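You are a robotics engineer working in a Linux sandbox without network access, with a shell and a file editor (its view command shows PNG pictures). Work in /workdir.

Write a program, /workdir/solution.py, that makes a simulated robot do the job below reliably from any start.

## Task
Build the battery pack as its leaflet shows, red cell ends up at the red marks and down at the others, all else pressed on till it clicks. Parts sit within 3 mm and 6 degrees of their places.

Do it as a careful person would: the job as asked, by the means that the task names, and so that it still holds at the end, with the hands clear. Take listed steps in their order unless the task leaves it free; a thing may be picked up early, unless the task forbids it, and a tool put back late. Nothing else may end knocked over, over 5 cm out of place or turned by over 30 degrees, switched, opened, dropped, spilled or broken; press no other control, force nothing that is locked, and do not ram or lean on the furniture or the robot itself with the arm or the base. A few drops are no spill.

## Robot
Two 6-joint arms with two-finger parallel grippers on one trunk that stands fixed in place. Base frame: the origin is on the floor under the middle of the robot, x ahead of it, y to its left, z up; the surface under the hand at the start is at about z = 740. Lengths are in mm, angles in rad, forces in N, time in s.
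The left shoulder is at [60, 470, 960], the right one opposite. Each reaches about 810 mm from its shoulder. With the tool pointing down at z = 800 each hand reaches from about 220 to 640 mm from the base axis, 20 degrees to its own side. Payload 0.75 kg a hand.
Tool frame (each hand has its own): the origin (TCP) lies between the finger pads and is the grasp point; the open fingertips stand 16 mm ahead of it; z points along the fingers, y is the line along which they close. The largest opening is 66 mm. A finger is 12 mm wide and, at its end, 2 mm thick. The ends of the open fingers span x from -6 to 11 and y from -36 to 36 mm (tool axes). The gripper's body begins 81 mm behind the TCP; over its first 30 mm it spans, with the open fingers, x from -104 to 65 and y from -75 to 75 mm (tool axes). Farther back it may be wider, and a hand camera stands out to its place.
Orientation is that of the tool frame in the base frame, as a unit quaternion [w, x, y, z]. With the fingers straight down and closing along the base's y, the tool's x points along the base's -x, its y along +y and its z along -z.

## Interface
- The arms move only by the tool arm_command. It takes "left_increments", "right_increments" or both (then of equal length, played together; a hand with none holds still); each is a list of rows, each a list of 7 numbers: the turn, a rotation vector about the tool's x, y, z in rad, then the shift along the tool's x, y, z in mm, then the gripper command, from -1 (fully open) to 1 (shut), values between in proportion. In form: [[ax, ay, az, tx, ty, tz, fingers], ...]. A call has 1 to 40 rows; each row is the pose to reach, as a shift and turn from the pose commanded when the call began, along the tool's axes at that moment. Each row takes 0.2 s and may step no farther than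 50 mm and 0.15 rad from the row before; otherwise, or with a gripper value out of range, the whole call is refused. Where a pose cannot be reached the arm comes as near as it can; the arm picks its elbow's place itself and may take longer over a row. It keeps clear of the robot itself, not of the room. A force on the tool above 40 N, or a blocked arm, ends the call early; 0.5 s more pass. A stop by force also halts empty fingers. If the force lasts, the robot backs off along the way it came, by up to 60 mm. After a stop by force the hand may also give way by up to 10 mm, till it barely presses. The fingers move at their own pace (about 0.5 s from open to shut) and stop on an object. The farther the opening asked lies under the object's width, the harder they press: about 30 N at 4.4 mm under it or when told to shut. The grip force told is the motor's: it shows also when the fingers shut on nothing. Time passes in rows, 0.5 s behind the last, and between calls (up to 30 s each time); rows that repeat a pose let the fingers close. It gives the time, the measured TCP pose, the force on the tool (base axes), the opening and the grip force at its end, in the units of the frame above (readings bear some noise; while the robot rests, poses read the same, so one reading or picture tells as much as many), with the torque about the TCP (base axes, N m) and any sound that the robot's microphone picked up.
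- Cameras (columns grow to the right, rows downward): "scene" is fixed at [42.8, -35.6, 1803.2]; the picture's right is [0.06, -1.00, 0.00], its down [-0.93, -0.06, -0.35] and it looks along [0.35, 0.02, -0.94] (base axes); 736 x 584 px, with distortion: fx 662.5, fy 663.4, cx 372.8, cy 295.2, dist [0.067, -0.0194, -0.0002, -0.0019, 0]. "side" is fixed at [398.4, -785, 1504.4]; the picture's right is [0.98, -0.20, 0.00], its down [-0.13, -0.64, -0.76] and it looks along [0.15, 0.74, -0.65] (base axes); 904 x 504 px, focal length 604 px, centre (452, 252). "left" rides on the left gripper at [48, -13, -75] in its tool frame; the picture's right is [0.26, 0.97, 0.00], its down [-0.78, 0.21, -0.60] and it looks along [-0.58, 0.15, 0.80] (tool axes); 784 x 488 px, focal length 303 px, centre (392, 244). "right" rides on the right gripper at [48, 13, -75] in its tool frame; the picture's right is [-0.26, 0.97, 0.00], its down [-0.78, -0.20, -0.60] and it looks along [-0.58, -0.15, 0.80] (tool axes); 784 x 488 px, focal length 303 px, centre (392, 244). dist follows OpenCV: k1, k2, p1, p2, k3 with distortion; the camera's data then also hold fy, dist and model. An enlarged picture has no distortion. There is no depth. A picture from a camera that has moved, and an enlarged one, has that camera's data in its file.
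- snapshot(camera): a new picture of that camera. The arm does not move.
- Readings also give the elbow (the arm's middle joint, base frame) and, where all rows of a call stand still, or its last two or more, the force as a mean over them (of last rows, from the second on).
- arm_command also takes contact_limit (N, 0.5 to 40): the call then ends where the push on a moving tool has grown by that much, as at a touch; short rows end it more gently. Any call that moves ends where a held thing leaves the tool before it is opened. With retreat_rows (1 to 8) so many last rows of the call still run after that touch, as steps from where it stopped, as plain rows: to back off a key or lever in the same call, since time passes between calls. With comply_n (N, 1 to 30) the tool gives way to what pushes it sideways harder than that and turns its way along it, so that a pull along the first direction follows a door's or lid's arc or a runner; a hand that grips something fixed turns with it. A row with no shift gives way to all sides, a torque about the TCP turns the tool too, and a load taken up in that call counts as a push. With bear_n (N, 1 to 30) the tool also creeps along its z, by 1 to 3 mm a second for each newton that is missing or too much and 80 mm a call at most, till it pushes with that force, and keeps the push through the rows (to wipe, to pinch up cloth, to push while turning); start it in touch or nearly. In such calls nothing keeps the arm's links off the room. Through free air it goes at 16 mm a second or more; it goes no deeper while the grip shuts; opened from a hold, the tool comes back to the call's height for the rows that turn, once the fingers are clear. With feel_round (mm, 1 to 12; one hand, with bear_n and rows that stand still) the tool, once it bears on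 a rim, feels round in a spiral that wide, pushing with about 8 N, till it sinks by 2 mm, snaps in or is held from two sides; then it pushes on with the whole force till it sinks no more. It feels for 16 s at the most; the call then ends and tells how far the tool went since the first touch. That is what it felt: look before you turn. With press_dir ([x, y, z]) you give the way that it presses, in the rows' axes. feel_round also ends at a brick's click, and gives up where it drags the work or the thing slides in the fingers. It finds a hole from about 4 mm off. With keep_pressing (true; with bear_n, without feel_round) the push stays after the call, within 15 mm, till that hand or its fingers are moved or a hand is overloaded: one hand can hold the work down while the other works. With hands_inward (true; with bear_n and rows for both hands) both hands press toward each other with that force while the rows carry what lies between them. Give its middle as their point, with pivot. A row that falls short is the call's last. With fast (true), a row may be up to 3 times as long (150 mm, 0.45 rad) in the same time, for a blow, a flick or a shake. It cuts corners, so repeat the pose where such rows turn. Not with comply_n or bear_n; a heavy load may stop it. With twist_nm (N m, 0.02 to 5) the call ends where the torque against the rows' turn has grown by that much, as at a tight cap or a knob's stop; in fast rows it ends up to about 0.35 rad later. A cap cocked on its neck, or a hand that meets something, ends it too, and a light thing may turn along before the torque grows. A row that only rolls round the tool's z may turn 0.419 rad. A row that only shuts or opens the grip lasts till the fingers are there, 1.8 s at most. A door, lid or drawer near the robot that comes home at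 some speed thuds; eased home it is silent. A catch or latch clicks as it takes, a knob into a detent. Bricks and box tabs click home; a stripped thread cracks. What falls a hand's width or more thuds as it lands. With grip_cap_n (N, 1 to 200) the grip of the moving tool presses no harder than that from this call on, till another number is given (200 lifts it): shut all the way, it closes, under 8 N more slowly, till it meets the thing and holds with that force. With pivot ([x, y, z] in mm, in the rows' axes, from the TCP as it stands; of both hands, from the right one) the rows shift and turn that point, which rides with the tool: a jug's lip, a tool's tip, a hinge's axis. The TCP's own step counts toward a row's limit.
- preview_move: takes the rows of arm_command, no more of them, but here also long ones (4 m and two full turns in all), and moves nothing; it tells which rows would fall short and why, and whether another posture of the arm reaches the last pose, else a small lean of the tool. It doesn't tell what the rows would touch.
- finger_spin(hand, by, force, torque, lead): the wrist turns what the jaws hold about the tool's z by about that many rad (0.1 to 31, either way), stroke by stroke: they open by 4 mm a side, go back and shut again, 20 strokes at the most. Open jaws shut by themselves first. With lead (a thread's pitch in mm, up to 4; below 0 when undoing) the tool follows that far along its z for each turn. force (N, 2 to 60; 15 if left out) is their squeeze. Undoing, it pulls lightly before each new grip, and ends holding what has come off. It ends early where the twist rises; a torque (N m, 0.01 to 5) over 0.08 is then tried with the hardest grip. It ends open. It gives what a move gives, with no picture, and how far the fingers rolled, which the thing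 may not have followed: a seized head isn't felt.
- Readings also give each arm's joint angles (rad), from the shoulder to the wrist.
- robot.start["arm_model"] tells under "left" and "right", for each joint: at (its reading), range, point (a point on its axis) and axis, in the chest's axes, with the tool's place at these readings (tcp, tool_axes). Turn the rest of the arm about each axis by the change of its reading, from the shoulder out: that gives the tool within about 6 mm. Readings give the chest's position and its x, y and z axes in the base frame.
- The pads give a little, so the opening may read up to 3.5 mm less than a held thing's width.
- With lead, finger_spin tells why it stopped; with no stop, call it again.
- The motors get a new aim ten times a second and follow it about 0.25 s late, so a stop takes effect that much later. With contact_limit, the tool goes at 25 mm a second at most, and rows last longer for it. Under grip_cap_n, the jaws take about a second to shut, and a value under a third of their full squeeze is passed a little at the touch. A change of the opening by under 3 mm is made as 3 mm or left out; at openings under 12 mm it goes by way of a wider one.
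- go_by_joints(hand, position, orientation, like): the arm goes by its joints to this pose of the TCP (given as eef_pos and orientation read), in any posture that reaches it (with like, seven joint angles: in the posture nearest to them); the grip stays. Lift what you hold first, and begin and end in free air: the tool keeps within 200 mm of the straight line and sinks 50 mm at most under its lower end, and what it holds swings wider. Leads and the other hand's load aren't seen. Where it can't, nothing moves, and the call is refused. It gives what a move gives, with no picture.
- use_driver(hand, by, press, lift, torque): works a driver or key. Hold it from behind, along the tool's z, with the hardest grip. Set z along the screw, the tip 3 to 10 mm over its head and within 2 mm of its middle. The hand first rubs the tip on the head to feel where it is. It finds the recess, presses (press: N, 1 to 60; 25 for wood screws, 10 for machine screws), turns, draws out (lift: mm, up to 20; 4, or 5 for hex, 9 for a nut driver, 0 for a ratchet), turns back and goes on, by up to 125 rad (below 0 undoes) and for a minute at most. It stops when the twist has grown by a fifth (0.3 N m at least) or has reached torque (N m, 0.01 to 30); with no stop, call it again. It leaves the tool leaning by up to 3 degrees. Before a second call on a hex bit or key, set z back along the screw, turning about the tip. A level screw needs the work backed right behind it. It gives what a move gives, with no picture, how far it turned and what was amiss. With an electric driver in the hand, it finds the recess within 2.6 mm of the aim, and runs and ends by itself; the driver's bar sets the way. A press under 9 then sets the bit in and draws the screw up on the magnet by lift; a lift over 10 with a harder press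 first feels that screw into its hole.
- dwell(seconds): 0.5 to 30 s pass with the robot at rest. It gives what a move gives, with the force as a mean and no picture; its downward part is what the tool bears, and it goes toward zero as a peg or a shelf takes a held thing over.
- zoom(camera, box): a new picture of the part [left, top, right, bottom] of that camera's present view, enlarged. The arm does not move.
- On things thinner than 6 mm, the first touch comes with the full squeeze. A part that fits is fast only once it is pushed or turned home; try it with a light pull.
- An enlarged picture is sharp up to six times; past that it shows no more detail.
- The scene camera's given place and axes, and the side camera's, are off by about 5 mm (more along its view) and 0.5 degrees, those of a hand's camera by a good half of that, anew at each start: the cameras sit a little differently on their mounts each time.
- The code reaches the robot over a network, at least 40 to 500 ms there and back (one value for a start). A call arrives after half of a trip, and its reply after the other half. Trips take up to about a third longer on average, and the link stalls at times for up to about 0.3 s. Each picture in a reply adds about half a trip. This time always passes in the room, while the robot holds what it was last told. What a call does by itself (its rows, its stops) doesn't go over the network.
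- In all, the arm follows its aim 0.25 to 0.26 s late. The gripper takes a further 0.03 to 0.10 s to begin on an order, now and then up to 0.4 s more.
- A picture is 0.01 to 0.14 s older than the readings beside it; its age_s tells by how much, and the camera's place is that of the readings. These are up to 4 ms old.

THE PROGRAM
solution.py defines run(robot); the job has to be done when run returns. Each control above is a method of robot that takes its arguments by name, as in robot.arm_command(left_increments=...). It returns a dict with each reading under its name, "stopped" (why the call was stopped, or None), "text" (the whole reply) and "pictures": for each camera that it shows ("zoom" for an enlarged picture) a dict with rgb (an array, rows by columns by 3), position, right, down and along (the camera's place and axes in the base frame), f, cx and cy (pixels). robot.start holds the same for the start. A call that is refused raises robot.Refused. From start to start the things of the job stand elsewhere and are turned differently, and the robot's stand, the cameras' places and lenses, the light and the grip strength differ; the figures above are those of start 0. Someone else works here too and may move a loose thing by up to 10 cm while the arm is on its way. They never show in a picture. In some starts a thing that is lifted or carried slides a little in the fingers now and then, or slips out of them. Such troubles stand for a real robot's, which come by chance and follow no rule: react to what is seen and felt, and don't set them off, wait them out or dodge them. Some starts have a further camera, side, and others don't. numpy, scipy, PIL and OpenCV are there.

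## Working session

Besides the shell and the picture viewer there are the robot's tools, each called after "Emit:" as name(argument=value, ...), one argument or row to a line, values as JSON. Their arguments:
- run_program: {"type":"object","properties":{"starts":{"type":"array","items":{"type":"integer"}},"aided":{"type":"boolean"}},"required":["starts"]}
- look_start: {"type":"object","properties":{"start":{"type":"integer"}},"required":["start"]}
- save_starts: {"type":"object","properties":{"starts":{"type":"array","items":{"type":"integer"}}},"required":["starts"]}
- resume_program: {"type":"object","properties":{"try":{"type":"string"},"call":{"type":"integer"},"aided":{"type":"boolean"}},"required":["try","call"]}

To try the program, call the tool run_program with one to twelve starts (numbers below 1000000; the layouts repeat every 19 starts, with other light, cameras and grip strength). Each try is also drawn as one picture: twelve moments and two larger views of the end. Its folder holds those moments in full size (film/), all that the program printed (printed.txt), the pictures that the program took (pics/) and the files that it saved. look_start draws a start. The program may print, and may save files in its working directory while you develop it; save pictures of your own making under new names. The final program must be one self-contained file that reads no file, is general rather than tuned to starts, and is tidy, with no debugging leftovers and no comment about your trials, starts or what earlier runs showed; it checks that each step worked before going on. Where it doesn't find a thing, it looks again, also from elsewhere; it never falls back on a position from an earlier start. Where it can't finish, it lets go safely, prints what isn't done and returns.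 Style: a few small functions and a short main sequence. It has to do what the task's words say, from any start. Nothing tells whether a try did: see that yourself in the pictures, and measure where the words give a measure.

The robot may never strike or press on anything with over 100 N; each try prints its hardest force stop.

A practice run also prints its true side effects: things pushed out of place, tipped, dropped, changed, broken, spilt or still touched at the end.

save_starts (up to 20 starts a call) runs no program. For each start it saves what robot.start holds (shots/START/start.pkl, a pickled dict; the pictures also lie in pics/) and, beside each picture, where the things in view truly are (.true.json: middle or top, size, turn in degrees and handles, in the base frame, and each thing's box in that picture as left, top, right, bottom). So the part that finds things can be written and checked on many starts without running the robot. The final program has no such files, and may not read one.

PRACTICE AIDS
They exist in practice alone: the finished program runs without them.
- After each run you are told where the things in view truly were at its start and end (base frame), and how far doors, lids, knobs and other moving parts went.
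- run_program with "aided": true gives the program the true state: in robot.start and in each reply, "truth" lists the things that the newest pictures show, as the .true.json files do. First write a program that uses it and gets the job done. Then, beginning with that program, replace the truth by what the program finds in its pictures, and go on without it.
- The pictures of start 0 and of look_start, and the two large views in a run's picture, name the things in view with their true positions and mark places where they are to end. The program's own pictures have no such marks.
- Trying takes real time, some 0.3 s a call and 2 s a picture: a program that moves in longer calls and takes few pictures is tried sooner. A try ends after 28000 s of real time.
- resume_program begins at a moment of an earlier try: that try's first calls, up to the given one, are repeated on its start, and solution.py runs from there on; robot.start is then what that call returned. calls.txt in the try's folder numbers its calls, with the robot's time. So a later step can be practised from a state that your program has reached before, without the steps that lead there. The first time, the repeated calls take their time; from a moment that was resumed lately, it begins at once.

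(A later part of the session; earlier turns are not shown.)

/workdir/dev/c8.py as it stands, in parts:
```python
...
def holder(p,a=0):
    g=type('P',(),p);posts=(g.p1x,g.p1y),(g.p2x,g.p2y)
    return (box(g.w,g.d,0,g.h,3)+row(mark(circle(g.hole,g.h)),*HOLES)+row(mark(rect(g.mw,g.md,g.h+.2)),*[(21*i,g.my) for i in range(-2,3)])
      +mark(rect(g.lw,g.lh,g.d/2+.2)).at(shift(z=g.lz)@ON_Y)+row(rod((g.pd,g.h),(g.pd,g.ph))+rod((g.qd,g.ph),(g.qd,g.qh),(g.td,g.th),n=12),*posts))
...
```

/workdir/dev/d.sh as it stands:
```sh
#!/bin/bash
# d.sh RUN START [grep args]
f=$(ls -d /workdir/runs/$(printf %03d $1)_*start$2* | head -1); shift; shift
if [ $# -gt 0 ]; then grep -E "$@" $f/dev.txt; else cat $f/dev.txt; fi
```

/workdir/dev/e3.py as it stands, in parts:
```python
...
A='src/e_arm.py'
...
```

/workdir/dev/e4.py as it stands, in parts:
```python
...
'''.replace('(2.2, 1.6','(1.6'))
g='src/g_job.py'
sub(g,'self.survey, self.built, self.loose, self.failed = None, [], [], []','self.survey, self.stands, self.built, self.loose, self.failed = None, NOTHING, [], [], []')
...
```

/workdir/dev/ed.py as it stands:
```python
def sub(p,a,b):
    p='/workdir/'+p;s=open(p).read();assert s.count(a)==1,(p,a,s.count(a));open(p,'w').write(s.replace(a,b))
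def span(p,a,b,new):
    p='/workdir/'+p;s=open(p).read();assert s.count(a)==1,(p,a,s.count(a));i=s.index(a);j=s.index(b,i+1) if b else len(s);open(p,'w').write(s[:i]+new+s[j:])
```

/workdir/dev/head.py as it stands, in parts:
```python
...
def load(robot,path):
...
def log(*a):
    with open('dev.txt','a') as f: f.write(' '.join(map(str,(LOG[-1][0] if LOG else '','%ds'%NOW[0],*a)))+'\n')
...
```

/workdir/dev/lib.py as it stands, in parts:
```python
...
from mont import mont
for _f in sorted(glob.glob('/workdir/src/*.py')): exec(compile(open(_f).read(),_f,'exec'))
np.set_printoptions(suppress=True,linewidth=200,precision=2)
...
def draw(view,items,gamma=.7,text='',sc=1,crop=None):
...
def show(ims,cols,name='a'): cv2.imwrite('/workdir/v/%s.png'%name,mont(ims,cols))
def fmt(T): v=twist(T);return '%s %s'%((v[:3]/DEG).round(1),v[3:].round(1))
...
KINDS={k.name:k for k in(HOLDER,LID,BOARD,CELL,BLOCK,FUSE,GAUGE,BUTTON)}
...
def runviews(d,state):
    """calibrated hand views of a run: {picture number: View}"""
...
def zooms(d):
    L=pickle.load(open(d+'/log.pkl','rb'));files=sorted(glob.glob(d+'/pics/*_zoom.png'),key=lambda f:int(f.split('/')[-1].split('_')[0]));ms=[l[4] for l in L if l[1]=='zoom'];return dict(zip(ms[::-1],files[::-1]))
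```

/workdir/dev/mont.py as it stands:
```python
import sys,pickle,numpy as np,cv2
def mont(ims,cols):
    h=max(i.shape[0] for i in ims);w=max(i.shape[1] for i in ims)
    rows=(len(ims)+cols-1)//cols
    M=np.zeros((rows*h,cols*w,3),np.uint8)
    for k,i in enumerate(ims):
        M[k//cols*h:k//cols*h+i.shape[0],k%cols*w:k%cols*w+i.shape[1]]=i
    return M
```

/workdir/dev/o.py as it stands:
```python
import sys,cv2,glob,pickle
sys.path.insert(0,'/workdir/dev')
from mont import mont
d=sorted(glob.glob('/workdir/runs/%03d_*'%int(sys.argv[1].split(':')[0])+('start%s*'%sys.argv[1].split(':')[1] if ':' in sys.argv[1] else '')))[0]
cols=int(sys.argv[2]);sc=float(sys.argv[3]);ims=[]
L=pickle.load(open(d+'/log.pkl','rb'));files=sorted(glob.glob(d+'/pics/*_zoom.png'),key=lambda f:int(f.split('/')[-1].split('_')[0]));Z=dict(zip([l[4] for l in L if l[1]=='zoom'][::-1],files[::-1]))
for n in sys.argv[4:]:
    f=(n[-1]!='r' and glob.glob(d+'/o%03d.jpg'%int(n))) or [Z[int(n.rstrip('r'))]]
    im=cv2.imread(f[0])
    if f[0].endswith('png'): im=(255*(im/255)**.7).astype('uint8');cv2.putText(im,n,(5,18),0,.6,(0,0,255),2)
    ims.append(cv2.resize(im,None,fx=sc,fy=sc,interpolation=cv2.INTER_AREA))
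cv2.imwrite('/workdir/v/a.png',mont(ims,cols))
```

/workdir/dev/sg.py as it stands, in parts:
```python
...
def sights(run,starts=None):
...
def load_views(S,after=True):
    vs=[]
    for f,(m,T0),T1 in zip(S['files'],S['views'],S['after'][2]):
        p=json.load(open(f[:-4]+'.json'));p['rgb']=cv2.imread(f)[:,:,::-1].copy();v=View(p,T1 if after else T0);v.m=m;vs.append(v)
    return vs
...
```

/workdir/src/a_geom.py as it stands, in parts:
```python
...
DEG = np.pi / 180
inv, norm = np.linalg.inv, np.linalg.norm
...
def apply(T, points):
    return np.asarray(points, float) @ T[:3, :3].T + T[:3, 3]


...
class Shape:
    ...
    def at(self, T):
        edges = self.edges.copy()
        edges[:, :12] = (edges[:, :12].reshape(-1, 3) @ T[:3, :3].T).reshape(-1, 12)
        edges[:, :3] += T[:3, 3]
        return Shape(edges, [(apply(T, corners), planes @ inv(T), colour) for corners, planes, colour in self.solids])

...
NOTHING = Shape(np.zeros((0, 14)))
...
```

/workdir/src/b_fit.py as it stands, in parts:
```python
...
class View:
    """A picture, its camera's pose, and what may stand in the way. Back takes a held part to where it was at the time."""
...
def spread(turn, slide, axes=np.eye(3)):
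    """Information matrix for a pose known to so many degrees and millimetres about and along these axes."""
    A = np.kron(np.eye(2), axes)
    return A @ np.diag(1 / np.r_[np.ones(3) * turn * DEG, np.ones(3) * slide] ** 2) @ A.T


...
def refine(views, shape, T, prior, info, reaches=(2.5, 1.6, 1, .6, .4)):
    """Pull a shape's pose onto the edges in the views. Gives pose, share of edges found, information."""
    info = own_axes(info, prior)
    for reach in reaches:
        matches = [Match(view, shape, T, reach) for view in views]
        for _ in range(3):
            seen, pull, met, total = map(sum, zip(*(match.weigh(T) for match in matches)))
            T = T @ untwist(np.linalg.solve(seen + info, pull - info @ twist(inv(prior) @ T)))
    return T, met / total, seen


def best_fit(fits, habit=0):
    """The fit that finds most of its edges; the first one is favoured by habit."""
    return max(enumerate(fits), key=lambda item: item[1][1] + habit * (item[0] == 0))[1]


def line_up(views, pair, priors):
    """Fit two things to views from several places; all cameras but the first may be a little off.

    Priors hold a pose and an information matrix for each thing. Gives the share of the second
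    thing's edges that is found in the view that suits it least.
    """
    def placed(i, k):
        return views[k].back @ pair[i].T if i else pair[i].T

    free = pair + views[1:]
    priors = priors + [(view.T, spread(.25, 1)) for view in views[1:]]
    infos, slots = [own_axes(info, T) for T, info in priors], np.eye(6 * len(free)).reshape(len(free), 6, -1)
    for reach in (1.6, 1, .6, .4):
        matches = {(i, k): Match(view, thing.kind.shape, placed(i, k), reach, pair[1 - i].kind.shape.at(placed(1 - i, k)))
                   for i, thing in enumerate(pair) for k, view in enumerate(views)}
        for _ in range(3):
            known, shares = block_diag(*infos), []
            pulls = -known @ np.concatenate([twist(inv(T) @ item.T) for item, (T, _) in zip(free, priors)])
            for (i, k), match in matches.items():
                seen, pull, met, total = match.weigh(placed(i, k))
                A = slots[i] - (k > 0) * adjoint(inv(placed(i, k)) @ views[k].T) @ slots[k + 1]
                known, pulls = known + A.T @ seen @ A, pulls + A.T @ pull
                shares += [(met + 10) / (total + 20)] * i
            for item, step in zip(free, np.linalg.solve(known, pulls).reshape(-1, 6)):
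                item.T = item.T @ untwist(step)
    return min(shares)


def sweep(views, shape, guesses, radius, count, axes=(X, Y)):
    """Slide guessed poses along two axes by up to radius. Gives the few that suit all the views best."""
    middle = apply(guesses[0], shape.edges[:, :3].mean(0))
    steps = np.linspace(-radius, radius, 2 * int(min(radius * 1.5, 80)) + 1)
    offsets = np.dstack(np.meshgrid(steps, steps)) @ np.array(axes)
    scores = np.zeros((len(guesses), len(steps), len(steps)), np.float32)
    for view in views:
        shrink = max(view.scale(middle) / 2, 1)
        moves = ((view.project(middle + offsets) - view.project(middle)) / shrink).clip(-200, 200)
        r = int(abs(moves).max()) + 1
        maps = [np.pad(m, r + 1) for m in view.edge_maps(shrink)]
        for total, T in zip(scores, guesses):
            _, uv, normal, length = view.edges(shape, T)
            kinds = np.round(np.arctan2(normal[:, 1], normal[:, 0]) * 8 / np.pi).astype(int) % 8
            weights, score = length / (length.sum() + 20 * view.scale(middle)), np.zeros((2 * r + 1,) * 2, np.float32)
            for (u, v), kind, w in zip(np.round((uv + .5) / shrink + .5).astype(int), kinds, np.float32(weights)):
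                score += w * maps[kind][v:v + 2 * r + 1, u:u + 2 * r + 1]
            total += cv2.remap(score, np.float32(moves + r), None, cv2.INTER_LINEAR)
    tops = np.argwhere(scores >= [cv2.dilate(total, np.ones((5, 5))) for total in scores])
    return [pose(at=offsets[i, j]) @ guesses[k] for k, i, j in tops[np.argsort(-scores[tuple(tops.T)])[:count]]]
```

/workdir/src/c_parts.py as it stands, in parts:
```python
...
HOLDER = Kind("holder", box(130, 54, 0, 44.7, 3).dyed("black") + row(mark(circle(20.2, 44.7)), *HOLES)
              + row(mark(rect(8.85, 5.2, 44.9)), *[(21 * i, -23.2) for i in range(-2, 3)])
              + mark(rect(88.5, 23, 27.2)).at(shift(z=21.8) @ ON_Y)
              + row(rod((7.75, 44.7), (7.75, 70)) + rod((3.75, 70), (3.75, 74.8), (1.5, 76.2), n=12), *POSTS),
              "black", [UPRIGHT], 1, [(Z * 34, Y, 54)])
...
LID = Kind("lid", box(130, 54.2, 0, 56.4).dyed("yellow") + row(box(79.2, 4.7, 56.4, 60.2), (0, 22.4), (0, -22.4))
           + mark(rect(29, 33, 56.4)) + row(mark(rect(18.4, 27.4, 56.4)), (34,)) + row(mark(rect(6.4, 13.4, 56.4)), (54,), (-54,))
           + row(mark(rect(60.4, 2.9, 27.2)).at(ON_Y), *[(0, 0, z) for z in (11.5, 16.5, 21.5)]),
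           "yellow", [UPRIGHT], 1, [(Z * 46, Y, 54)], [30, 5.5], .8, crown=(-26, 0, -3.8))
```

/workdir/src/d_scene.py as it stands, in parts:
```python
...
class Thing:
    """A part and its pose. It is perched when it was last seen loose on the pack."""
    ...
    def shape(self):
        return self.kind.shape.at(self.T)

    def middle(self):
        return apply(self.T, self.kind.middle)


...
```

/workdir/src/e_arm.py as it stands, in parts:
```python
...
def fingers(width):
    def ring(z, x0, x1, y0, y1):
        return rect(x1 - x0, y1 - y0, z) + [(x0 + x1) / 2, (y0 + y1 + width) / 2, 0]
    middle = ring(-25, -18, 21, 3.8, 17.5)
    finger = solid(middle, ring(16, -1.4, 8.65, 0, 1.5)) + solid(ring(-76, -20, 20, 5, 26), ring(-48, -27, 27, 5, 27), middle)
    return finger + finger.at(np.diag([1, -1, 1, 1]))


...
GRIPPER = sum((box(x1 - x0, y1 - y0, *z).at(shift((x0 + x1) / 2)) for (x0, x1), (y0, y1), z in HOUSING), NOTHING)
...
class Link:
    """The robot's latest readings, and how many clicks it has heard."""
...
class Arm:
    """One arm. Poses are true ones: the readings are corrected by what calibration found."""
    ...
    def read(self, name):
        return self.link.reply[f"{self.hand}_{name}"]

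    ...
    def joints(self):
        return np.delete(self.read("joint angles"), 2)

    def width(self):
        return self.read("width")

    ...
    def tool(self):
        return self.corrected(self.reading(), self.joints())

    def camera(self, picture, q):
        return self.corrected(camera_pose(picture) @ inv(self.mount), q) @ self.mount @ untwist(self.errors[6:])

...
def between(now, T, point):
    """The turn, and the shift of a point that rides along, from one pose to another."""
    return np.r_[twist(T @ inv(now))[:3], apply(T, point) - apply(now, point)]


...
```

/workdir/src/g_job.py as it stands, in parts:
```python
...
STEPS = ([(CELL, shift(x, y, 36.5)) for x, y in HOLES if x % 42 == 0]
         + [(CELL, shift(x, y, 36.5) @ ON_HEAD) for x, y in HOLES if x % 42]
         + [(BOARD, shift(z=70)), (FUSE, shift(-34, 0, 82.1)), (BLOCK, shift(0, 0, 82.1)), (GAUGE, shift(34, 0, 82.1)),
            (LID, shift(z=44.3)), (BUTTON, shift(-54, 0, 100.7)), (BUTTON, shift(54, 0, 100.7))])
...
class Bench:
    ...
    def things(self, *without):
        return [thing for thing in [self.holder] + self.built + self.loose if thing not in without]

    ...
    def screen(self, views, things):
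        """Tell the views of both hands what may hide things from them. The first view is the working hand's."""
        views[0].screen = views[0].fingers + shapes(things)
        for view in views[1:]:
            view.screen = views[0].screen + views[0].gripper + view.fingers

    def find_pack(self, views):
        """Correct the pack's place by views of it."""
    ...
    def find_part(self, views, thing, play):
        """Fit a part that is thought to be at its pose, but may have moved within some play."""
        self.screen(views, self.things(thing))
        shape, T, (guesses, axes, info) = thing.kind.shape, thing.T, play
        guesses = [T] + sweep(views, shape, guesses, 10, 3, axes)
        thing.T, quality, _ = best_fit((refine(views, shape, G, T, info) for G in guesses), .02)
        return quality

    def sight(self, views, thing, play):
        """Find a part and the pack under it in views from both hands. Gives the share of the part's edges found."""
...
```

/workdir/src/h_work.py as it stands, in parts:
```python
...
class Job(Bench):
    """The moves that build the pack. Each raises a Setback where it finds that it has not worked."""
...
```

```bash
cd /workdir && bash d.sh 30 39 | sed -n '/TAKEN lid/,$p' | grep -v "lower" | cut -c1-200 | head -36; python - <<'E'
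import pickle,glob,collections
c=collections.Counter()
for f in glob.glob('/workdir/runs/0[23]*/log.pkl'):
    for l in pickle.load(open(f,'rb')):
        if 'heard' in l[3]: c[l[1],l[3]['heard'][:30]]+=1
print(c)
E
```

```text
1315 1493s TAKEN lid right final 7.0 w 54 53.5 lean31 head89 camup tiltY1 [ 558. -220.  755.] -> lean31 head89 camup tiltY0 [506. -29. 795.] tip [-2.8  0.  41.6]
1327 1506s   sight q0.41 part [ 0.3 -0.1  0.3  0.9 -0.3 -0.6] pack [-0.1 -0.4 -0.1  1.3  0.8 -1. ] [1335, 1331, 1334]
1332 1514s   sight q0.59 part [ 0.3  1.4  0.1  0.6 -0.3 -0.6] pack [ 0.1  0.1  0.1 -1.  -0.2 -0.7] [1340, 1336, 1339]
1340 1526s   sight q0.53 part [-0.1  0.1  0.3 -0.4  0.2  0.4] pack [ 0.  -0.2  0.1 -0.5 -0.1  0.6] [1348, 1344, 1347]
1351 1539s   sight q0.60 part [ 0.  -0.1 -0.2  0.4 -0.5 -0.5] pack [ 0.2 -1.  -0.2 -0.3 -0.3  0.5] [1359, 1355, 1358]
1358 1547s   sight q0.63 part [-0.  -0.3 -0.   0.4  0.8  0.3] pack [-0.3  1.4 -0.1  1.1 -1.  -0.3] [1366, 1365]
1372 1562s    press 14 F 32.0 miss [ 0.5  1.6 -0.8] [-0.4  0.3 -1.8]
1378 1567s   sight q0.68 part [ 0.8 -6.2  0.5  0.8 -0.1  4. ] pack [ 0.  -0.1  0.3 -0.6 -0.8 -0. ] [1386, 1385]
1385 1576s   sight q0.40 part [ 1.3 -2.2  0.4 -0.6  1.3  3.4] pack [ 0.2 -0.7  0.1 -1.2  2.5  2.6] [1393, 1389, 1392]
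1385 1576s   inspect True [1.5 1.1 0.3] [0.4 1.8 0.9]
1414 1609s    press 14 F 33.8 miss [-0.1 -0.6 -0. ] [-0.6  0.2 -4.9]
1417 1612s   PUSHED right lean30 head61 camup tiltY-0
1421 1616s   sight q0.66 part [-1.3 -4.8 -0.1  3.  -0.8  1.2] pack [-0.2  0.8  0.2  1.4 -2.2 -2.5] [1429, 1428]
1428 1625s   sight q0.27 part [-1.2  1.2 -0.5 -1.4  2.   0.3] pack [ 0.1 -1.2 -0.   0.   1.8  0.6] [1436, 1432, 1435]
1430 1631s inspect SETBACK the lid is not in its place
1430 1631s confirm SETBACK the lid is not in its place
1430 1631s insert SETBACK the lid is not in its place
1430 1631s fit SETBACK the lid is not in its place
1445 1640s STOCK holder [ -0.    0.  -90.8] [507.4 -28.1 751. ] li[530 -33 781] bu[407 -94 758] bu[351 -65 758]
1445 1640s take SETBACK the lid is out of reach
1445 1640s fit SETBACK the lid is out of reach
1455 1640s STOCK holder [  0.    0.  -90.8] [507.4 -28.1 751. ] li[530 -33 781] bu[407 -94 758] bu[351 -65 758]
1455 1640s take SETBACK the lid is out of reach
1455 1640s fit SETBACK the lid is out of reach
1465 1640s STOCK holder [ -0.    0.  -90.8] [507.4 -28.1 751. ] li[530 -33 781] bu[407 -94 758] bu[351 -65 758]
1465 1640s take SETBACK the lid is out of reach
1465 1640s fit SETBACK the lid is out of reach
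1475 1640s STOCK holder [  0.    0.  -90.8] [507.4 -28.1 751. ] li[530 -33 781] bu[407 -94 758] bu[351 -65 758]
1475 1640s take SETBACK the lid is out of reach
1475 1640s fit SETBACK the lid is out of reach
1485 1640s STOCK holder [ -0.    0.  -90.8] [507.4 -28.1 751. ] li[530 -33 781] bu[407 -94 758] bu[351 -65 758]
1485 1640s take SETBACK the lid is out of reach
1485 1640s fit SETBACK the lid is out of reach
1495 1640s STOCK holder [  0.   -0.  -90.8] [507.4 -28.1 751. ] li[530 -33 781] bu[407 -94 758] bu[351 -65 758]
1495 1640s take SETBACK the lid is out of reach
1495 1640s fit SETBACK the lid is out of reach
Counter({('arm_command', 'snap'): 59, ('arm_command', 'thud'): 2})
```

```bash
cd /workdir && python dev/o.py 30:39 3 .6 1335 1331 1334 1393 1389 1392 1436 1432 1435
```

```text
(no output)
```

View /workdir/v/a.png

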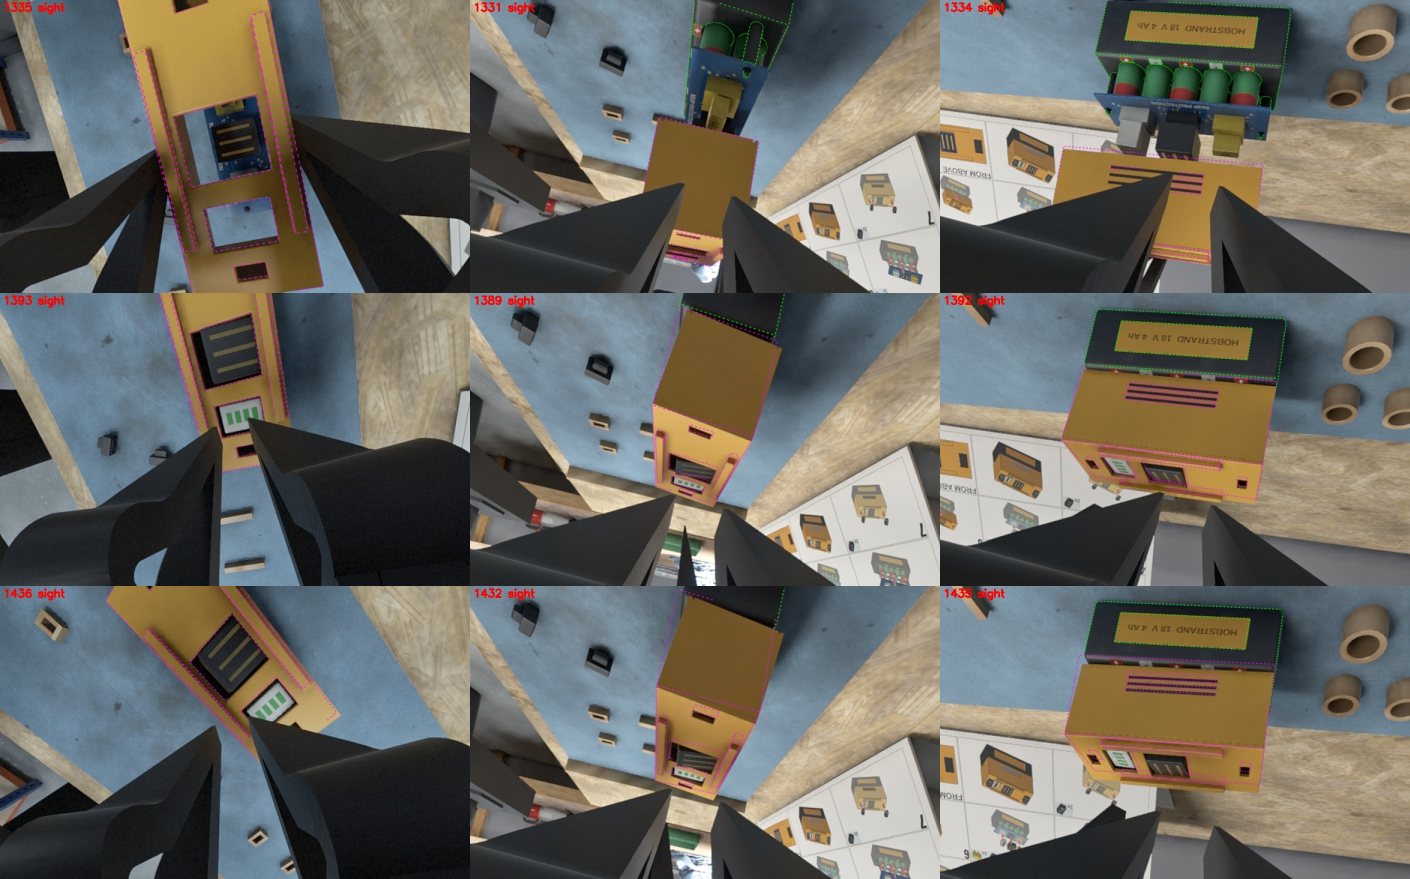

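```bash
cd /workdir/dev && cat > rp.py <<'E'
from sg import *
import lib,inspect
_V={}
def setup(S,steps=None):
    if S['d'] not in _V: _V[S['d']]=runviews(S['d'],S['state'])
    V=_V[S['d']];vs=load_views(S,False)
    for v,b in zip(vs,S.get('back',[np.eye(4)]*3)): v.fingers=V[v.m].fingers;v.gripper=V[v.m].gripper;v.back=b
    job=Job.__new__(Job);job.holder=Thing(HOLDER,S['holder']);job.built=[Thing(k,S['holder']@seat) for k,seat in (steps or STEPS)[:S['n']]]
    th=Thing(KINDS[S['kind']],S['T']);job.loose=[th];return job,vs,th
def patch(name,a,b,src=None):
    src=src or ''.join(open(f).read() for f in sorted(glob.glob('/workdir/src/*.py')));assert a in src,a
    return src.replace(a,b)
def pics(job,vs,th,sc=.6):
    base=job.base(th.kind)
    return [draw(v,[(th.kind.shape,v.back@th.T),(base.kind.shape,base.T)],sc=sc,text=str(v.m)) for v in vs]
E
cat > u3.py <<'E'
from rp import *
Ss=[S for S in sights(30,[39,47]) if S['kind']=='lid']
src=open('/workdir/src/b_fit.py').read();src=src[src.index('def line_up'):src.index('def sweep')]
for name,subs in (('base',[]),('reach',[('(1.6, 1, .6, .4)','(4, 3, 2.2, 1.6, 1, .6, .4)')]),('reach+cam',[('(1.6, 1, .6, .4)','(4, 3, 2.2, 1.6, 1, .6, .4)'),('spread(.25, 1)','spread(.5, 2)')])):
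    s=src
    for a,b in subs: assert a in s;s=s.replace(a,b)
    exec(s,lib.__dict__);out=[]
    for S in Ss:
        job,vs,th=setup(S);q=job.sight(vs,th,*S['args']);out.append('%.2f'%q)
        if S['m'] in(1335,1393,1436,1366) and name!='base': print('  ',S['m'],fmt(inv(job.holder.T@STEPS[14][1])@th.T),[(between(T0,v.T,apply(inv(T0),th.middle()))*[57,57,57,1,1,1]).round(1) for (m,T0),v in zip(S['views'][1:],vs[1:])])
    print(name,*out)
E
python u3.py; bash ../d.sh 30 39 CALIB; bash ../d.sh 30 47 CALIB
```

```text
base 0.41 0.59 0.53 0.60 0.63 0.68 0.40 0.66 0.27 0.42 0.40 0.67 0.69 0.72 0.71 0.71 0.73 0.72 0.73 0.72 0.73 0.67 0.66 0.52
   1335 [-2.9 -0.8  0.2] [ 3.9 -2.2 70.2] [array([ 0.1,  0.2,  0. ,  0.1,  1. , -0.9]), array([ 0. ,  0.1, -0. , -0.7,  0.1, -1.6])]
   1366 [ 0.7 -0.5  1.2] [-2.6 -0.2  3.6] [array([ 0. , -0.2, -0.2, -0.1,  0.4, -0.9])]
   1393 [ 3.3  0.7 -0.2] [0.6 3.8 1.3] [array([ 0.3,  1.1,  0.4, -0.6,  0.8, -2.1]), array([-0. , -0.2, -0.1, -0.3,  0.4, -1. ])]
   1436 [-2.7 -1.4 -0.3] [ 1.2 -0.8 -1.5] [array([ 0.1,  0. , -0.2, -0.8,  0.3, -2. ]), array([ 0. ,  0.2, -0. , -0.3,  0.6, -0.4])]
reach 0.58 0.60 0.59 0.61 0.63 0.68 0.48 0.65 0.35 0.42 0.43 0.68 0.69 0.71 0.71 0.72 0.74 0.72 0.73 0.72 0.72 0.66 0.66 0.67
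   1335 [-2.9 -1.   0.2] [ 3.9 -2.1 70.1] [array([-0.3,  0.3,  0.2, -0.1,  0.8, -1.3]), array([-0.3,  0.1,  0.1, -0.9, -0.1, -2. ])]
   1366 [ 1.1 -0.6  0.7] [-1.8 -0.7  4.1] [array([-0.2, -0.5, -0.3, -0.1,  0.3, -1. ])]
   1393 [ 3.   0.5 -0.2] [0.5 4.1 0.8] [array([ 0.1,  1.7,  0.3, -0.9,  0.9, -2.7]), array([-0.3, -0.1, -0.2, -0.5,  0.2, -1.4])]
   1436 [-2.8 -1.4 -0.3] [ 1.1 -0.7 -1.5] [array([-0. ,  0.2, -0.3, -0.9, -0.1, -2.2]), array([-0.1,  0.5, -0.2, -0.4,  0.5, -0.5])]
reach+cam 0.59 0.61 0.60 0.61 0.65 0.68 0.49 0.66 0.35 0.42 0.43 0.68 0.70 0.72 0.72 0.73 0.75 0.73 0.74 0.73 0.74 0.67 0.66 0.67
73 94s CALIBRATED [ 0.   0.1  0.  -0.1  1.2  1.   0.3  0.1  0.   3.3 -0.9  0.5] [ 0.5  0.3 -0.3 -0.7  1.4  2.6 -0.4 -0.   0.1 -3.4  0.3 -0. ] [  0.    0.  -89.9] [506.4 -29.7 751. ]
79 98s CALIBRATED [-0.6 -0.1  0.   2.2 -0.3 -3.5  0.2 -0.1 -0.   0.6  0.2 -4.5] [ 0.6  0.5 -0.3 -2.4 -0.   0.8 -0.   0.2  0.1 -0.1  1.1 -2.9] [  0.    0.  -89.9] [511.  -32.2 751. ]
```

```bash
cd /workdir/dev && cat > u4.py <<'E'
from rp import *
Ss=[S for S in sights(30,[39]) if S['m'] in (1393,1436)]
src=open('/workdir/src/b_fit.py').read();src=src[src.index('def line_up'):src.index('def sweep')]
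exec(src.replace('(1.6, 1, .6, .4)','(4, 3, 2.2, 1.6, 1, .6, .4)').replace('spread(.25, 1)','spread(.5, 2)'),lib.__dict__)
ims=[]
for S in Ss:
    job,vs,th=setup(S);seat=STEPS[14][1]
    job.find_pack(vs);print(fmt(inv(S['holder'])@job.holder.T))
    for sub in ([0],[1],[2],[1,2],[0,2]):
        th.T=S['T'];job.screen(vs,job.things(th));g,ax,info=S['args'][0];v=[vs[i] for i in sub]
        T,q,_=best_fit(refine(v,LID.shape,G,S['T'],info,(4,3,2.5,1.6,1,.6,.4)) for G in [S['T']]+sweep(v,LID.shape,g,10,3,ax));print(S['m'],sub,'%.2f'%q,fmt(inv(job.holder.T@seat)@T))
    job,vs,th=setup(S);q=job.sight(vs,th,*S['args']);ims+=pics(job,vs,th,.62)
show(ims,3)
E
python u4.py
```

```text
[-0.3  0.6  0.2] [-2.8 -0.5  1.6]
1393 [0] 0.71 [ 7.7 -0.7  0.1] [1.7 6.1 1.8]
1393 [1] 0.74 [6.3 0.5 0. ] [1.3 5.  2.8]
1393 [2] 0.69 [ 7.   0.3 -0.6] [1.3 6.4 3. ]
1393 [1, 2] 0.66 [6.4 0.5 0.3] [0.8 5.4 3.2]
1393 [0, 2] 0.51 [4.  0.9 0.5] [0.3 2.3 1.9]
[1.2 0.6 0.1] [-1.6  1.7  0.7]
1436 [0] 0.64 [ 5.6 -1.9 -0.4] [0.2 4.9 2.9]
1436 [1] 0.69 [ 4.3 -1.7 -0.2] [0.7 3.9 3.7]
1436 [2] 0.72 [ 3.4 -1.3  0.1] [-0.1  3.6  3.9]
1436 [1, 2] 0.68 [ 3.7 -1.6 -0.3] [0.1 3.7 4. ]
1436 [0, 2] 0.62 [ 3.6 -1.5 -0.2] [-0.2  2.6  4.7]
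```

View /workdir/v/a.png

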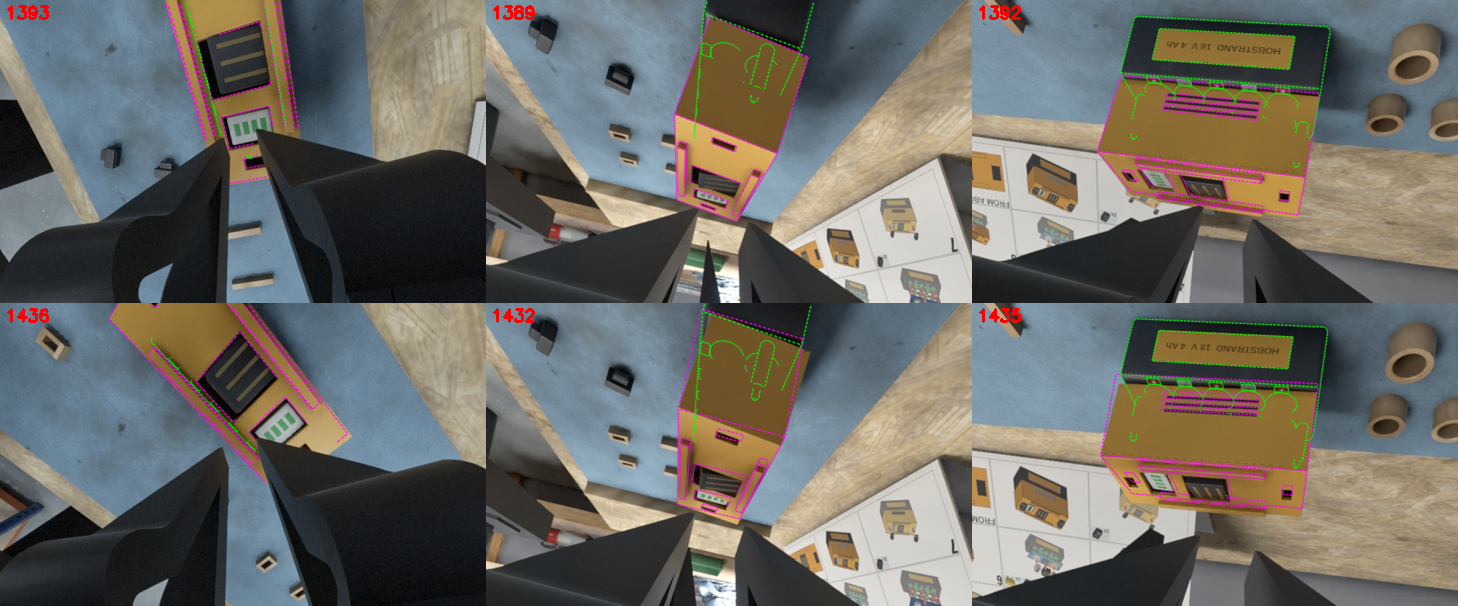

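```bash
cd /workdir/dev && cp -r ../src src_ctx9a && cat > u5.py <<'E'
from rp import *
Ss=[S for S in sights(30) if S['kind']!='cell' or S['m']%3==0 or S['m'] in (555,269,642,630,249,567,586)]
src=open('/workdir/src/b_fit.py').read();src=src[src.index('def line_up'):src.index('def sweep')]
def find_part(self, views, thing, play):
    self.screen(views, self.things(thing))
    shape, T, (guesses, axes, info) = thing.kind.shape, thing.T, play
    seeds = [refine([view], shape, G, T, info, (4, 2.5, 1.6, 1))[0] for view in views for G in sweep([view], shape, guesses, 10, 2, axes)]
    thing.T, quality, _ = best_fit((refine(views, shape, G, T, info) for G in [T] + sweep(views, shape, guesses, 10, 3, axes) + seeds), .02)
    return quality
name=sys.argv[1];out={};t=time.time()
if name in 'BC': exec(src.replace('(1.6, 1, .6, .4)','(3, 2.2, 1.6, 1, .6, .4)').replace('spread(.25, 1)','spread(.35, 1.5)'),lib.__dict__)
if name in 'CD': Job.find_part=find_part
for S in Ss:
    job,vs,th=setup(S);q=job.sight(vs,th,*S['args']);out[S['s'],S['m']]=(S['kind'],q,inv(job.holder.T)@th.T)
pickle.dump(out,open('u5%s.pkl'%name,'wb'));print(name,len(Ss),time.time()-t)
E
export OMP_NUM_THREADS=1 OPENBLAS_NUM_THREADS=1; (python u5.py A; python u5.py C) & (python u5.py B; python u5.py D); wait; cat > u6.py <<'E'
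from lib import *
R={n:pickle.load(open('u5%s.pkl'%n,'rb')) for n in sys.argv[1]};A=R[sys.argv[1][0]]
for k,(kind,q,T) in A.items():
    ds=[between(T,R[n][k][2],KINDS[kind].middle) for n in R];qs=[R[n][k][1] for n in R]
    if min(qs)<.5 or max(norm(d[3:]) for d in ds)>.9 or max(norm(d[:2]) for d in ds)>3*DEG: print(k,kind[:5],' '.join('%.2f(%.1f,%.1f)'%(q,norm(d[:2])/DEG,norm(d[3:])) for q,d in zip(qs,ds)))
print({n:np.mean([v[1] for v in R[n].values()]).round(3) for n in R})
E
python u6.py ABCD
```

```text
Shell command timed out.
Tool interaction exceeded 880.0 seconds.
```

```bash

```

```text
(no output)
```

```bash
cd /workdir/dev; ps aux | grep u5 | head; ls -la u5*.pkl; free -m
```

```text
agent    10519  0.0  0.0   4320  2656 ?        S    00:39   0:00 grep u5
               total        used        free      shared  buff/cache   available
Mem:            3984         296        3757          13         109        3688
Swap:              0           0           0ls: cannot access 'u5*.pkl': No such file or directory
```

```bash
cd /workdir/dev && cat > rp.py <<'E'
from sg import *
import lib
_V={}
def tools(d,state):
    L=pickle.load(open(d+'/log.pkl','rb'));S=pickle.load(open(state,'rb'));st=pickle.load(open('/workdir/shots/0/start.pkl','rb'));arms={};out={}
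    link=Link(types.SimpleNamespace(start=st))
    for h,a in zip(('left','right'),S['arms']):
        arm=Arm(link,h);arm.__dict__.update(a);arms[h]=arm
    for n,name,k,r,m in L:
        if 'left_width' in r: link.reply=r
        if name=='zoom' and k['camera'] in arms: a=arms[k['camera']];out[m]=(a.tool(),a.width(),a,a.joints())
    return out
def handview(d,m):
    if d not in _V: _V[d]=tools(d,sorted(glob.glob(d+'/state*.pkl'))[0]),zooms(d)
    T,w,a,q=_V[d][0][m];f=_V[d][1][m];p=json.load(open(f[:-4]+'.json'));p['rgb']=cv2.imread(f)[:,:,::-1].copy()
    v=View(p,a.camera(p,q),lib.fingers(w).at(T));v.fingers=v.screen;v.gripper=GRIPPER.at(T);v.tool=T;v.m=m;return v
def setup(S,steps=None):
    vs=[handview(S['d'],m) for m,_ in S['views']]
    for v,b in zip(vs,S.get('back',[np.eye(4)]*3)): v.back=b
    job=Job.__new__(Job);job.holder=Thing(HOLDER,S['holder']);job.built=[Thing(k,S['holder']@seat) for k,seat in (steps or STEPS)[:S['n']]]
    th=Thing(KINDS[S['kind']],S['T']);job.loose=[th];return job,vs,th
def pics(job,vs,th,sc=.6):
    base=job.base(th.kind);out=[]
    for v in vs:
        v.screen=v.screen+th.shape();a=draw(v,[(base.kind.shape,base.T)][:1],sc=1,gamma=.7);v.screen=v.fingers;keep=v.rgb;v.rgb=a[:,:,::-1]
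        out.append(draw(v,[(NOTHING+th.kind.shape,v.back@th.T)]*2,gamma=1,sc=sc,text=str(v.m)));v.rgb=keep
    return out
E
export OMP_NUM_THREADS=1 OPENBLAS_NUM_THREADS=1; (timeout 250 python u5.py A; timeout 300 python u5.py C) & (timeout 250 python u5.py B; timeout 300 python u5.py D); wait; cat > u6.py <<'E'
from lib import *
R={n:pickle.load(open('u5%s.pkl'%n,'rb')) for n in sys.argv[1]};A=R[sys.argv[1][0]]
for k,(kind,q,T) in A.items():
    ds=[between(T,R[n][k][2],KINDS[kind].middle) for n in R];qs=[R[n][k][1] for n in R]
    if min(qs)<.5 or max(norm(d[3:]) for d in ds)>.9 or max(norm(d[:2]) for d in ds)>3*DEG: print(k,kind[:5],' '.join('%.2f(%.1f,%.1f)'%(q,norm(d[:2])/DEG,norm(d[3:])) for q,d in zip(qs,ds)))
print({n:np.mean([v[1] for v in R[n].values()]).round(3) for n in R})
E
timeout 20 python u6.py ABCD
```

```text
A 119 234.60637044906616
B 119 242.09711027145386
C 119 252.70235586166382
D 119 245.97304248809814
(38, 249) cell 0.47(0.0,0.0) 0.71(0.2,0.3) 0.71(0.2,0.3) 0.47(0.0,0.0)
(39, 269) cell 0.40(0.0,0.0) 0.63(0.1,0.9) 0.63(0.1,0.9) 0.40(0.0,0.0)
(39, 567) cell 0.48(0.0,0.0) 0.49(2.3,1.6) 0.48(2.3,1.6) 0.48(0.0,0.0)
(39, 573) cell 0.51(0.0,0.0) 0.50(0.1,0.0) 0.50(0.1,0.0) 0.51(0.0,0.0)
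(39, 586) cell 0.48(0.0,0.0) 0.49(0.1,0.3) 0.49(0.1,0.3) 0.48(0.0,0.0)
(39, 630) cell 0.46(0.0,0.0) 0.52(0.3,0.9) 0.52(0.3,0.9) 0.46(0.0,0.0)
(39, 1065) termi 0.53(0.0,0.0) 0.67(2.1,1.5) 0.72(1.8,3.0) 0.22(1.9,4.3)
(39, 1070) termi 0.57(0.0,0.0) 0.71(1.0,0.9) 0.71(0.9,0.9) 0.25(0.8,2.2)
(39, 1078) termi 0.32(0.0,0.0) 0.61(1.2,0.2) 0.61(1.2,0.2) 0.26(1.6,2.2)
(39, 1083) termi 0.24(0.0,0.0) 0.68(0.3,0.3) 0.68(0.3,0.3) 0.24(0.0,0.0)
(39, 1146) termi 0.71(0.0,0.0) 0.83(0.2,2.5) 0.83(0.1,2.5) 0.71(0.0,0.0)
(39, 1158) termi 0.66(0.0,0.0) 0.81(0.1,2.5) 0.81(0.1,2.5) 0.66(0.0,0.0)
(39, 1335) lid 0.41(0.0,0.0) 0.45(0.9,0.8) 0.44(1.5,1.4) 0.40(1.1,1.2)
(39, 1393) lid 0.40(0.0,0.0) 0.48(1.3,1.0) 0.67(3.5,3.0) 0.68(3.6,3.0)
(39, 1429) lid 0.66(0.0,0.0) 0.66(0.3,2.3) 0.66(0.3,2.3) 0.66(0.0,0.0)
(39, 1436) lid 0.27(0.0,0.0) 0.33(0.2,0.3) 0.63(6.4,5.1) 0.63(6.5,5.1)
(41, 555) cell 0.21(0.0,0.0) 0.20(0.1,0.1) 0.55(5.5,3.3) 0.29(5.2,1.8)
(41, 776) fuse 0.33(0.0,0.0) 0.34(1.5,1.6) 0.34(1.5,1.6) 0.33(0.0,0.0)
(47, 588) cell 0.56(0.0,0.0) 0.56(0.2,0.2) 0.58(1.3,1.1) 0.58(1.3,1.1)
(47, 642) cell 0.46(0.0,0.0) 0.59(0.4,0.1) 0.59(0.4,0.1) 0.46(0.0,0.0)
(47, 959) lid 0.42(0.0,0.0) 0.42(0.1,0.2) 0.42(0.1,0.2) 0.42(0.0,0.0)
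(47, 964) lid 0.40(0.0,0.0) 0.43(0.4,0.3) 0.43(0.4,0.3) 0.40(0.0,0.0)
(47, 1239) lid 0.52(0.0,0.0) 0.67(0.8,0.9) 0.66(0.2,0.4) 0.66(0.4,0.6)
(47, 1405) butto 0.72(0.0,0.0) 0.72(0.6,2.1) 0.73(0.6,2.1) 0.66(0.2,0.3)
(47, 1411) butto 0.76(0.0,0.0) 0.77(0.8,1.6) 0.77(0.8,1.6) 0.76(0.0,0.0)
(47, 1417) butto 0.72(0.0,0.0) 0.73(0.4,1.0) 0.73(0.4,1.0) 0.72(0.0,0.0)
(47, 1431) butto 0.74(0.0,0.0) 0.77(0.8,1.0) 0.77(0.8,1.0) 0.74(0.0,0.0)
{'A': np.float64(0.649), 'B': np.float64(0.675), 'C': np.float64(0.682), 'D': np.float64(0.65)}
```

```bash
cd /workdir/dev && cat > e5.py <<'E'
from ed import *
sub('src/b_fit.py','for reach in (1.6, 1, .6, .4):\n        matches = {','for reach in (3, 2.2, 1.6, 1, .6, .4):\n        matches = {')
sub('src/b_fit.py','spread(.25, 1)) for view','spread(.35, 1.5)) for view')
sub('src/b_fit.py','return T, met / total, seen','return T, met / max(total, 40), seen')
sub('src/g_job.py','''        guesses = [T] + sweep(views, shape, guesses, 10, 3, axes)
        thing.T,''','''        singles = [refine([view], shape, G, T, info, (4, 2.5, 1.6, 1))[0]
                   for view in views for G in sweep([view], shape, guesses, 10, 2, axes)]
        guesses = [T] + sweep(views, shape, guesses, 10, 3, axes) + singles
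        thing.T,''')
E
python e5.py; cat > u7.py <<'E'
from rp import *
run=int(sys.argv[1]);want=[tuple(map(int,a.split(':'))) for a in sys.argv[2:]];ims=[]
for S in sights(run,[w[0] for w in want]):
    if (S['s'],S['m']) not in want: continue
    job,vs,th=setup(S);q=job.sight(vs,th,*S['args']);ims+=pics(job,[vs[0],vs[-1]],th,.5)
    print(S['m'],'%.2f'%q,fmt(inv(job.holder.T)@th.T),fmt(inv(S['holder'])@job.holder.T),[(between(T0,v.T,apply(inv(T0),th.middle()))*[57,57,57,1,1,1]).round(1) for (m,T0),v in zip(S['views'][1:],vs[1:])])
show(ims,4)
E
timeout 200 python u7.py 30 39:1065 39:1146 41:776 41:555 39:1335 47:1405
```

```text
1065 0.72 [ -1.6   2.7 179.7] [  4.6  -3.2 116.7] [ 0.1 -0.2 -0.3] [-0.1 -0.4 -0.7] [array([-0.2,  0.1, -0.3, -2.4,  0.5, -1.2])]
1146 0.83 [ -2.1   3.9 179.6] [  4.4  -2.6 101.7] [ 0.1 -0.1  0.3] [ 0.1  0.2 -0.1] [array([-0.1, -0. , -0.1, -1.9,  0.2, -0.5])]
1335 0.44 [-2.5 -0.7  0.3] [  4.   -2.2 112.9] [ 0.6 -0.  -0. ] [-0.6  1.  -0. ] [array([-0. ,  0. , -0.1,  0.1,  1. , -0.9]), array([-0. , -0. ,  0.1, -0.5,  0.2,  0.1])]
555 0.55 [ -45.1 -172.9   -0.2] [20.6 -8.6 83.1] [-0.1  0.   0. ] [-0.  -0.3  0.1] [array([0.2, 0.3, 0.2, 0. , 0.4, 0.1]), array([ 0.2, -0.1,  0.1, -1.1,  0.4, -0.6])]
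776 0.34 [  1.6  -0.  179. ] [-32.2   0.2  83.2] [-0.1  0.2  0.1] [-0.2 -0.4  0.7] [array([ 0.3,  0.1,  0.2, -1.5, -0.3,  0.8])]
1405 0.73 [-1.4  1.  -1.1] [ 56.2  -3.7 142.4] [ 0.7 -0.8  0.4] [-0.3  1.3  1.7] [array([ 0.4,  0.2,  0.1,  1.1,  1.4, -0.1])]
```

View /workdir/v/a.png

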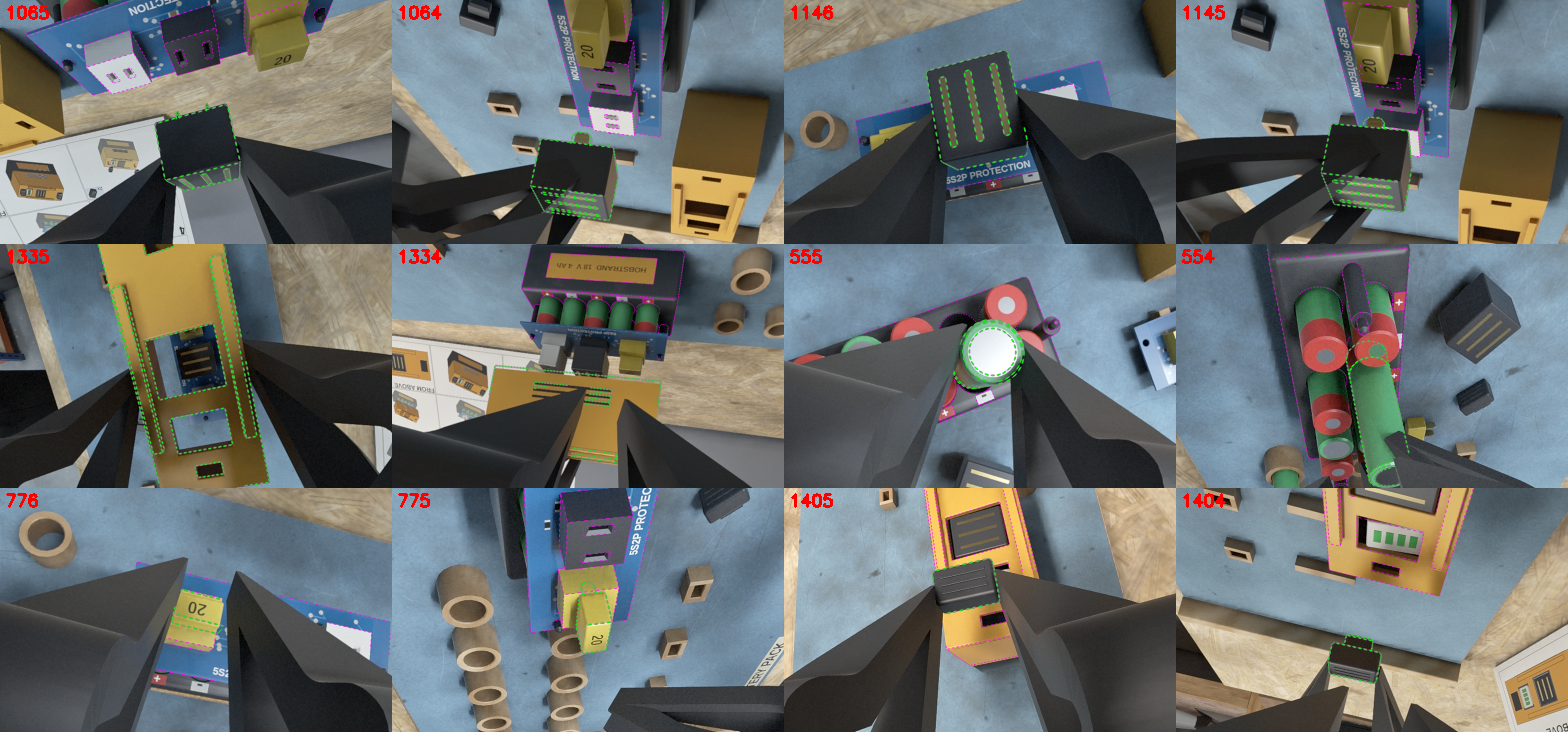

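```bash
cd /workdir && for f in runs/02[2-9]_*/dev.txt runs/030*/dev.txt; do awk -v f=${f:5:12} '/TAKEN/{n++} /BUILT/{b=$4} /(take|insert|lay_down) SETBACK|thud|!! stopped/{ if(k++<4) printf "%s take%d built%s %s | ", (k==1?f:""), n, b, substr($0,1,70)} END{if(k)print ""}' $f; done | sed 's/SETBACK//g; s/arm_command//g' | cut -c1-330
```

```text
026_start31/ take6 built5 305 366s insert  the holder is not where it was |  take7 built5 359 433s insert  the holder is not where it was |  take8 built5 412 497s insert  the holder is not where it was |  take9 built5 466 563s insert  the holder is not where it was | 
026_start32/ take4 built3 248 292s insert  the cell is not in its place |  take5 built3 302 347s insert  the holder is not where it was |  take6 built3 358 409s insert  the holder is not where it was |  take7 built3 420 474s insert  the holder is not where it was | 
026_start35/ take1 built 115 138s insert  the cell is not in its place |  take2 built 215 241s insert  the cell does not go in |  take3 built 267 301s insert  the holder is not where it was |  take4 built 333 372s insert  the holder is not where it was | 
026_start37/ take6 built5 324 336s insert  the holder is not where it was |  take7 built5 386 399s insert  the holder is not where it was |  take8 built5 447 460s insert  the holder is not where it was |  take9 built5 506 519s insert  the holder is not where it was | 
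027_start31/ take15 built14 768 909s take  the lid is gone |  take17 built14 879 1047s insert  the lid is not in its place |  take17 built14 891 1051s take  the lid is out of reach |  take17 built14 901 1051s take  the lid is out of reach | 
027_start32/ take7 built7 396 479s take  the cell is gone |  take12 built11 657 788s insert  the fuse is not in its place |  take12 built11 679 795s take  the fuse is out of reach |  take12 built11 696 795s take  the fuse is out of reach | 
027_start35/ take12 built11 635 712s insert  the fuse is not in its place |  take12 built11 653 719s take  no fuse is in sight |  take12 built11 666 719s take  no fuse is in sight |  take12 built11 679 719s take  no fuse is in sight | 
027_start37/ take4 built3 293 313s insert  the cell is not seen in the fingers |  take4 built3 303 327s    heard  thud |  take11 built9 646 684s take  no cell is in sight |  take11 built9 665 692s take  the cell is out of reach | 
028_start32/ take3 built2 240 285s insert  the fuse is not seen in the fingers |  take4 built2 312 364s insert  the fuse is not seen in the fingers |  take5 built2 387 445s insert  the fuse is not seen in the fingers | 
028_start35/ take5 built5 404 414s take  the lid is not where it was |  take8 built6 709 690s !! stopped  stopped in row 1 (left hand): the forc |  take8 built6 795 746s    heard  thud |  take8 built6 809 763s insert  the button is not in its place | 
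028_start56/ take6 built4 621 630s insert  the gauge is not in its place |  take6 built4 665 670s take  the gauge is not in the fingers |  take6 built4 706 709s take  the gauge is not in the fingers | 
029_start32/ take3 built3 269 305s take  the terminal block is out of reach |  take3 built3 302 337s take  the fingers do not get down to the terminal bloc |  take3 built3 336 370s take  the fingers do not get down to the terminal bloc |  take3 built3 371 403s take  the fingers do not get down to the terminal bloc | 
029_start35/ take6 built5 427 462s take  the fingers do not get down to the lid |  take7 built5 524 567s insert  the lid is not seen in the fingers |  take9 built6 707 760s insert  the button is not seen in the fingers | 
029_start50/ take7 built5 517 690s insert  the lid is not seen in the fingers | 
029_start56/ take4 built4 371 399s take  the gauge is not in the fingers |  take4 built4 413 436s take  the fingers do not get down to the gauge |  take4 built4 451 471s take  the fingers do not get down to the gauge |  take4 built4 491 506s take  the fingers do not get down to the gauge | 
030_start38/ take8 built4 425 509s take  the cell is out of reach |  take14 built8 706 839s take  the cell is not where it was |  take14 built8 720 846s take  the cell is out of reach |  take14 built8 729 846s take  the cell is out of reach | 
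030_start39/ take11 built7 591 696s take  the cell is not where it was |  take12 built8 672 783s !! stopped  stopped in row 5 (left hand): the held |  take12 built8 672 783s take  the cell is not in the fingers |  take15 built11 904 1039s !! stopped  stopped in row 1 (right hand): the fo | 
030_start41/ take14 built13 832 1149s take  the gauge is not where it was |  take14 built13 854 1177s take  the gauge is not where it was |  take14 built13 876 1204s take  the gauge is not where it was |  take14 built13 898 1232s take  the gauge is not where it was | 
030_start47/ take17 built14 952 1112s insert  the lid is not seen in the fingers | 
```

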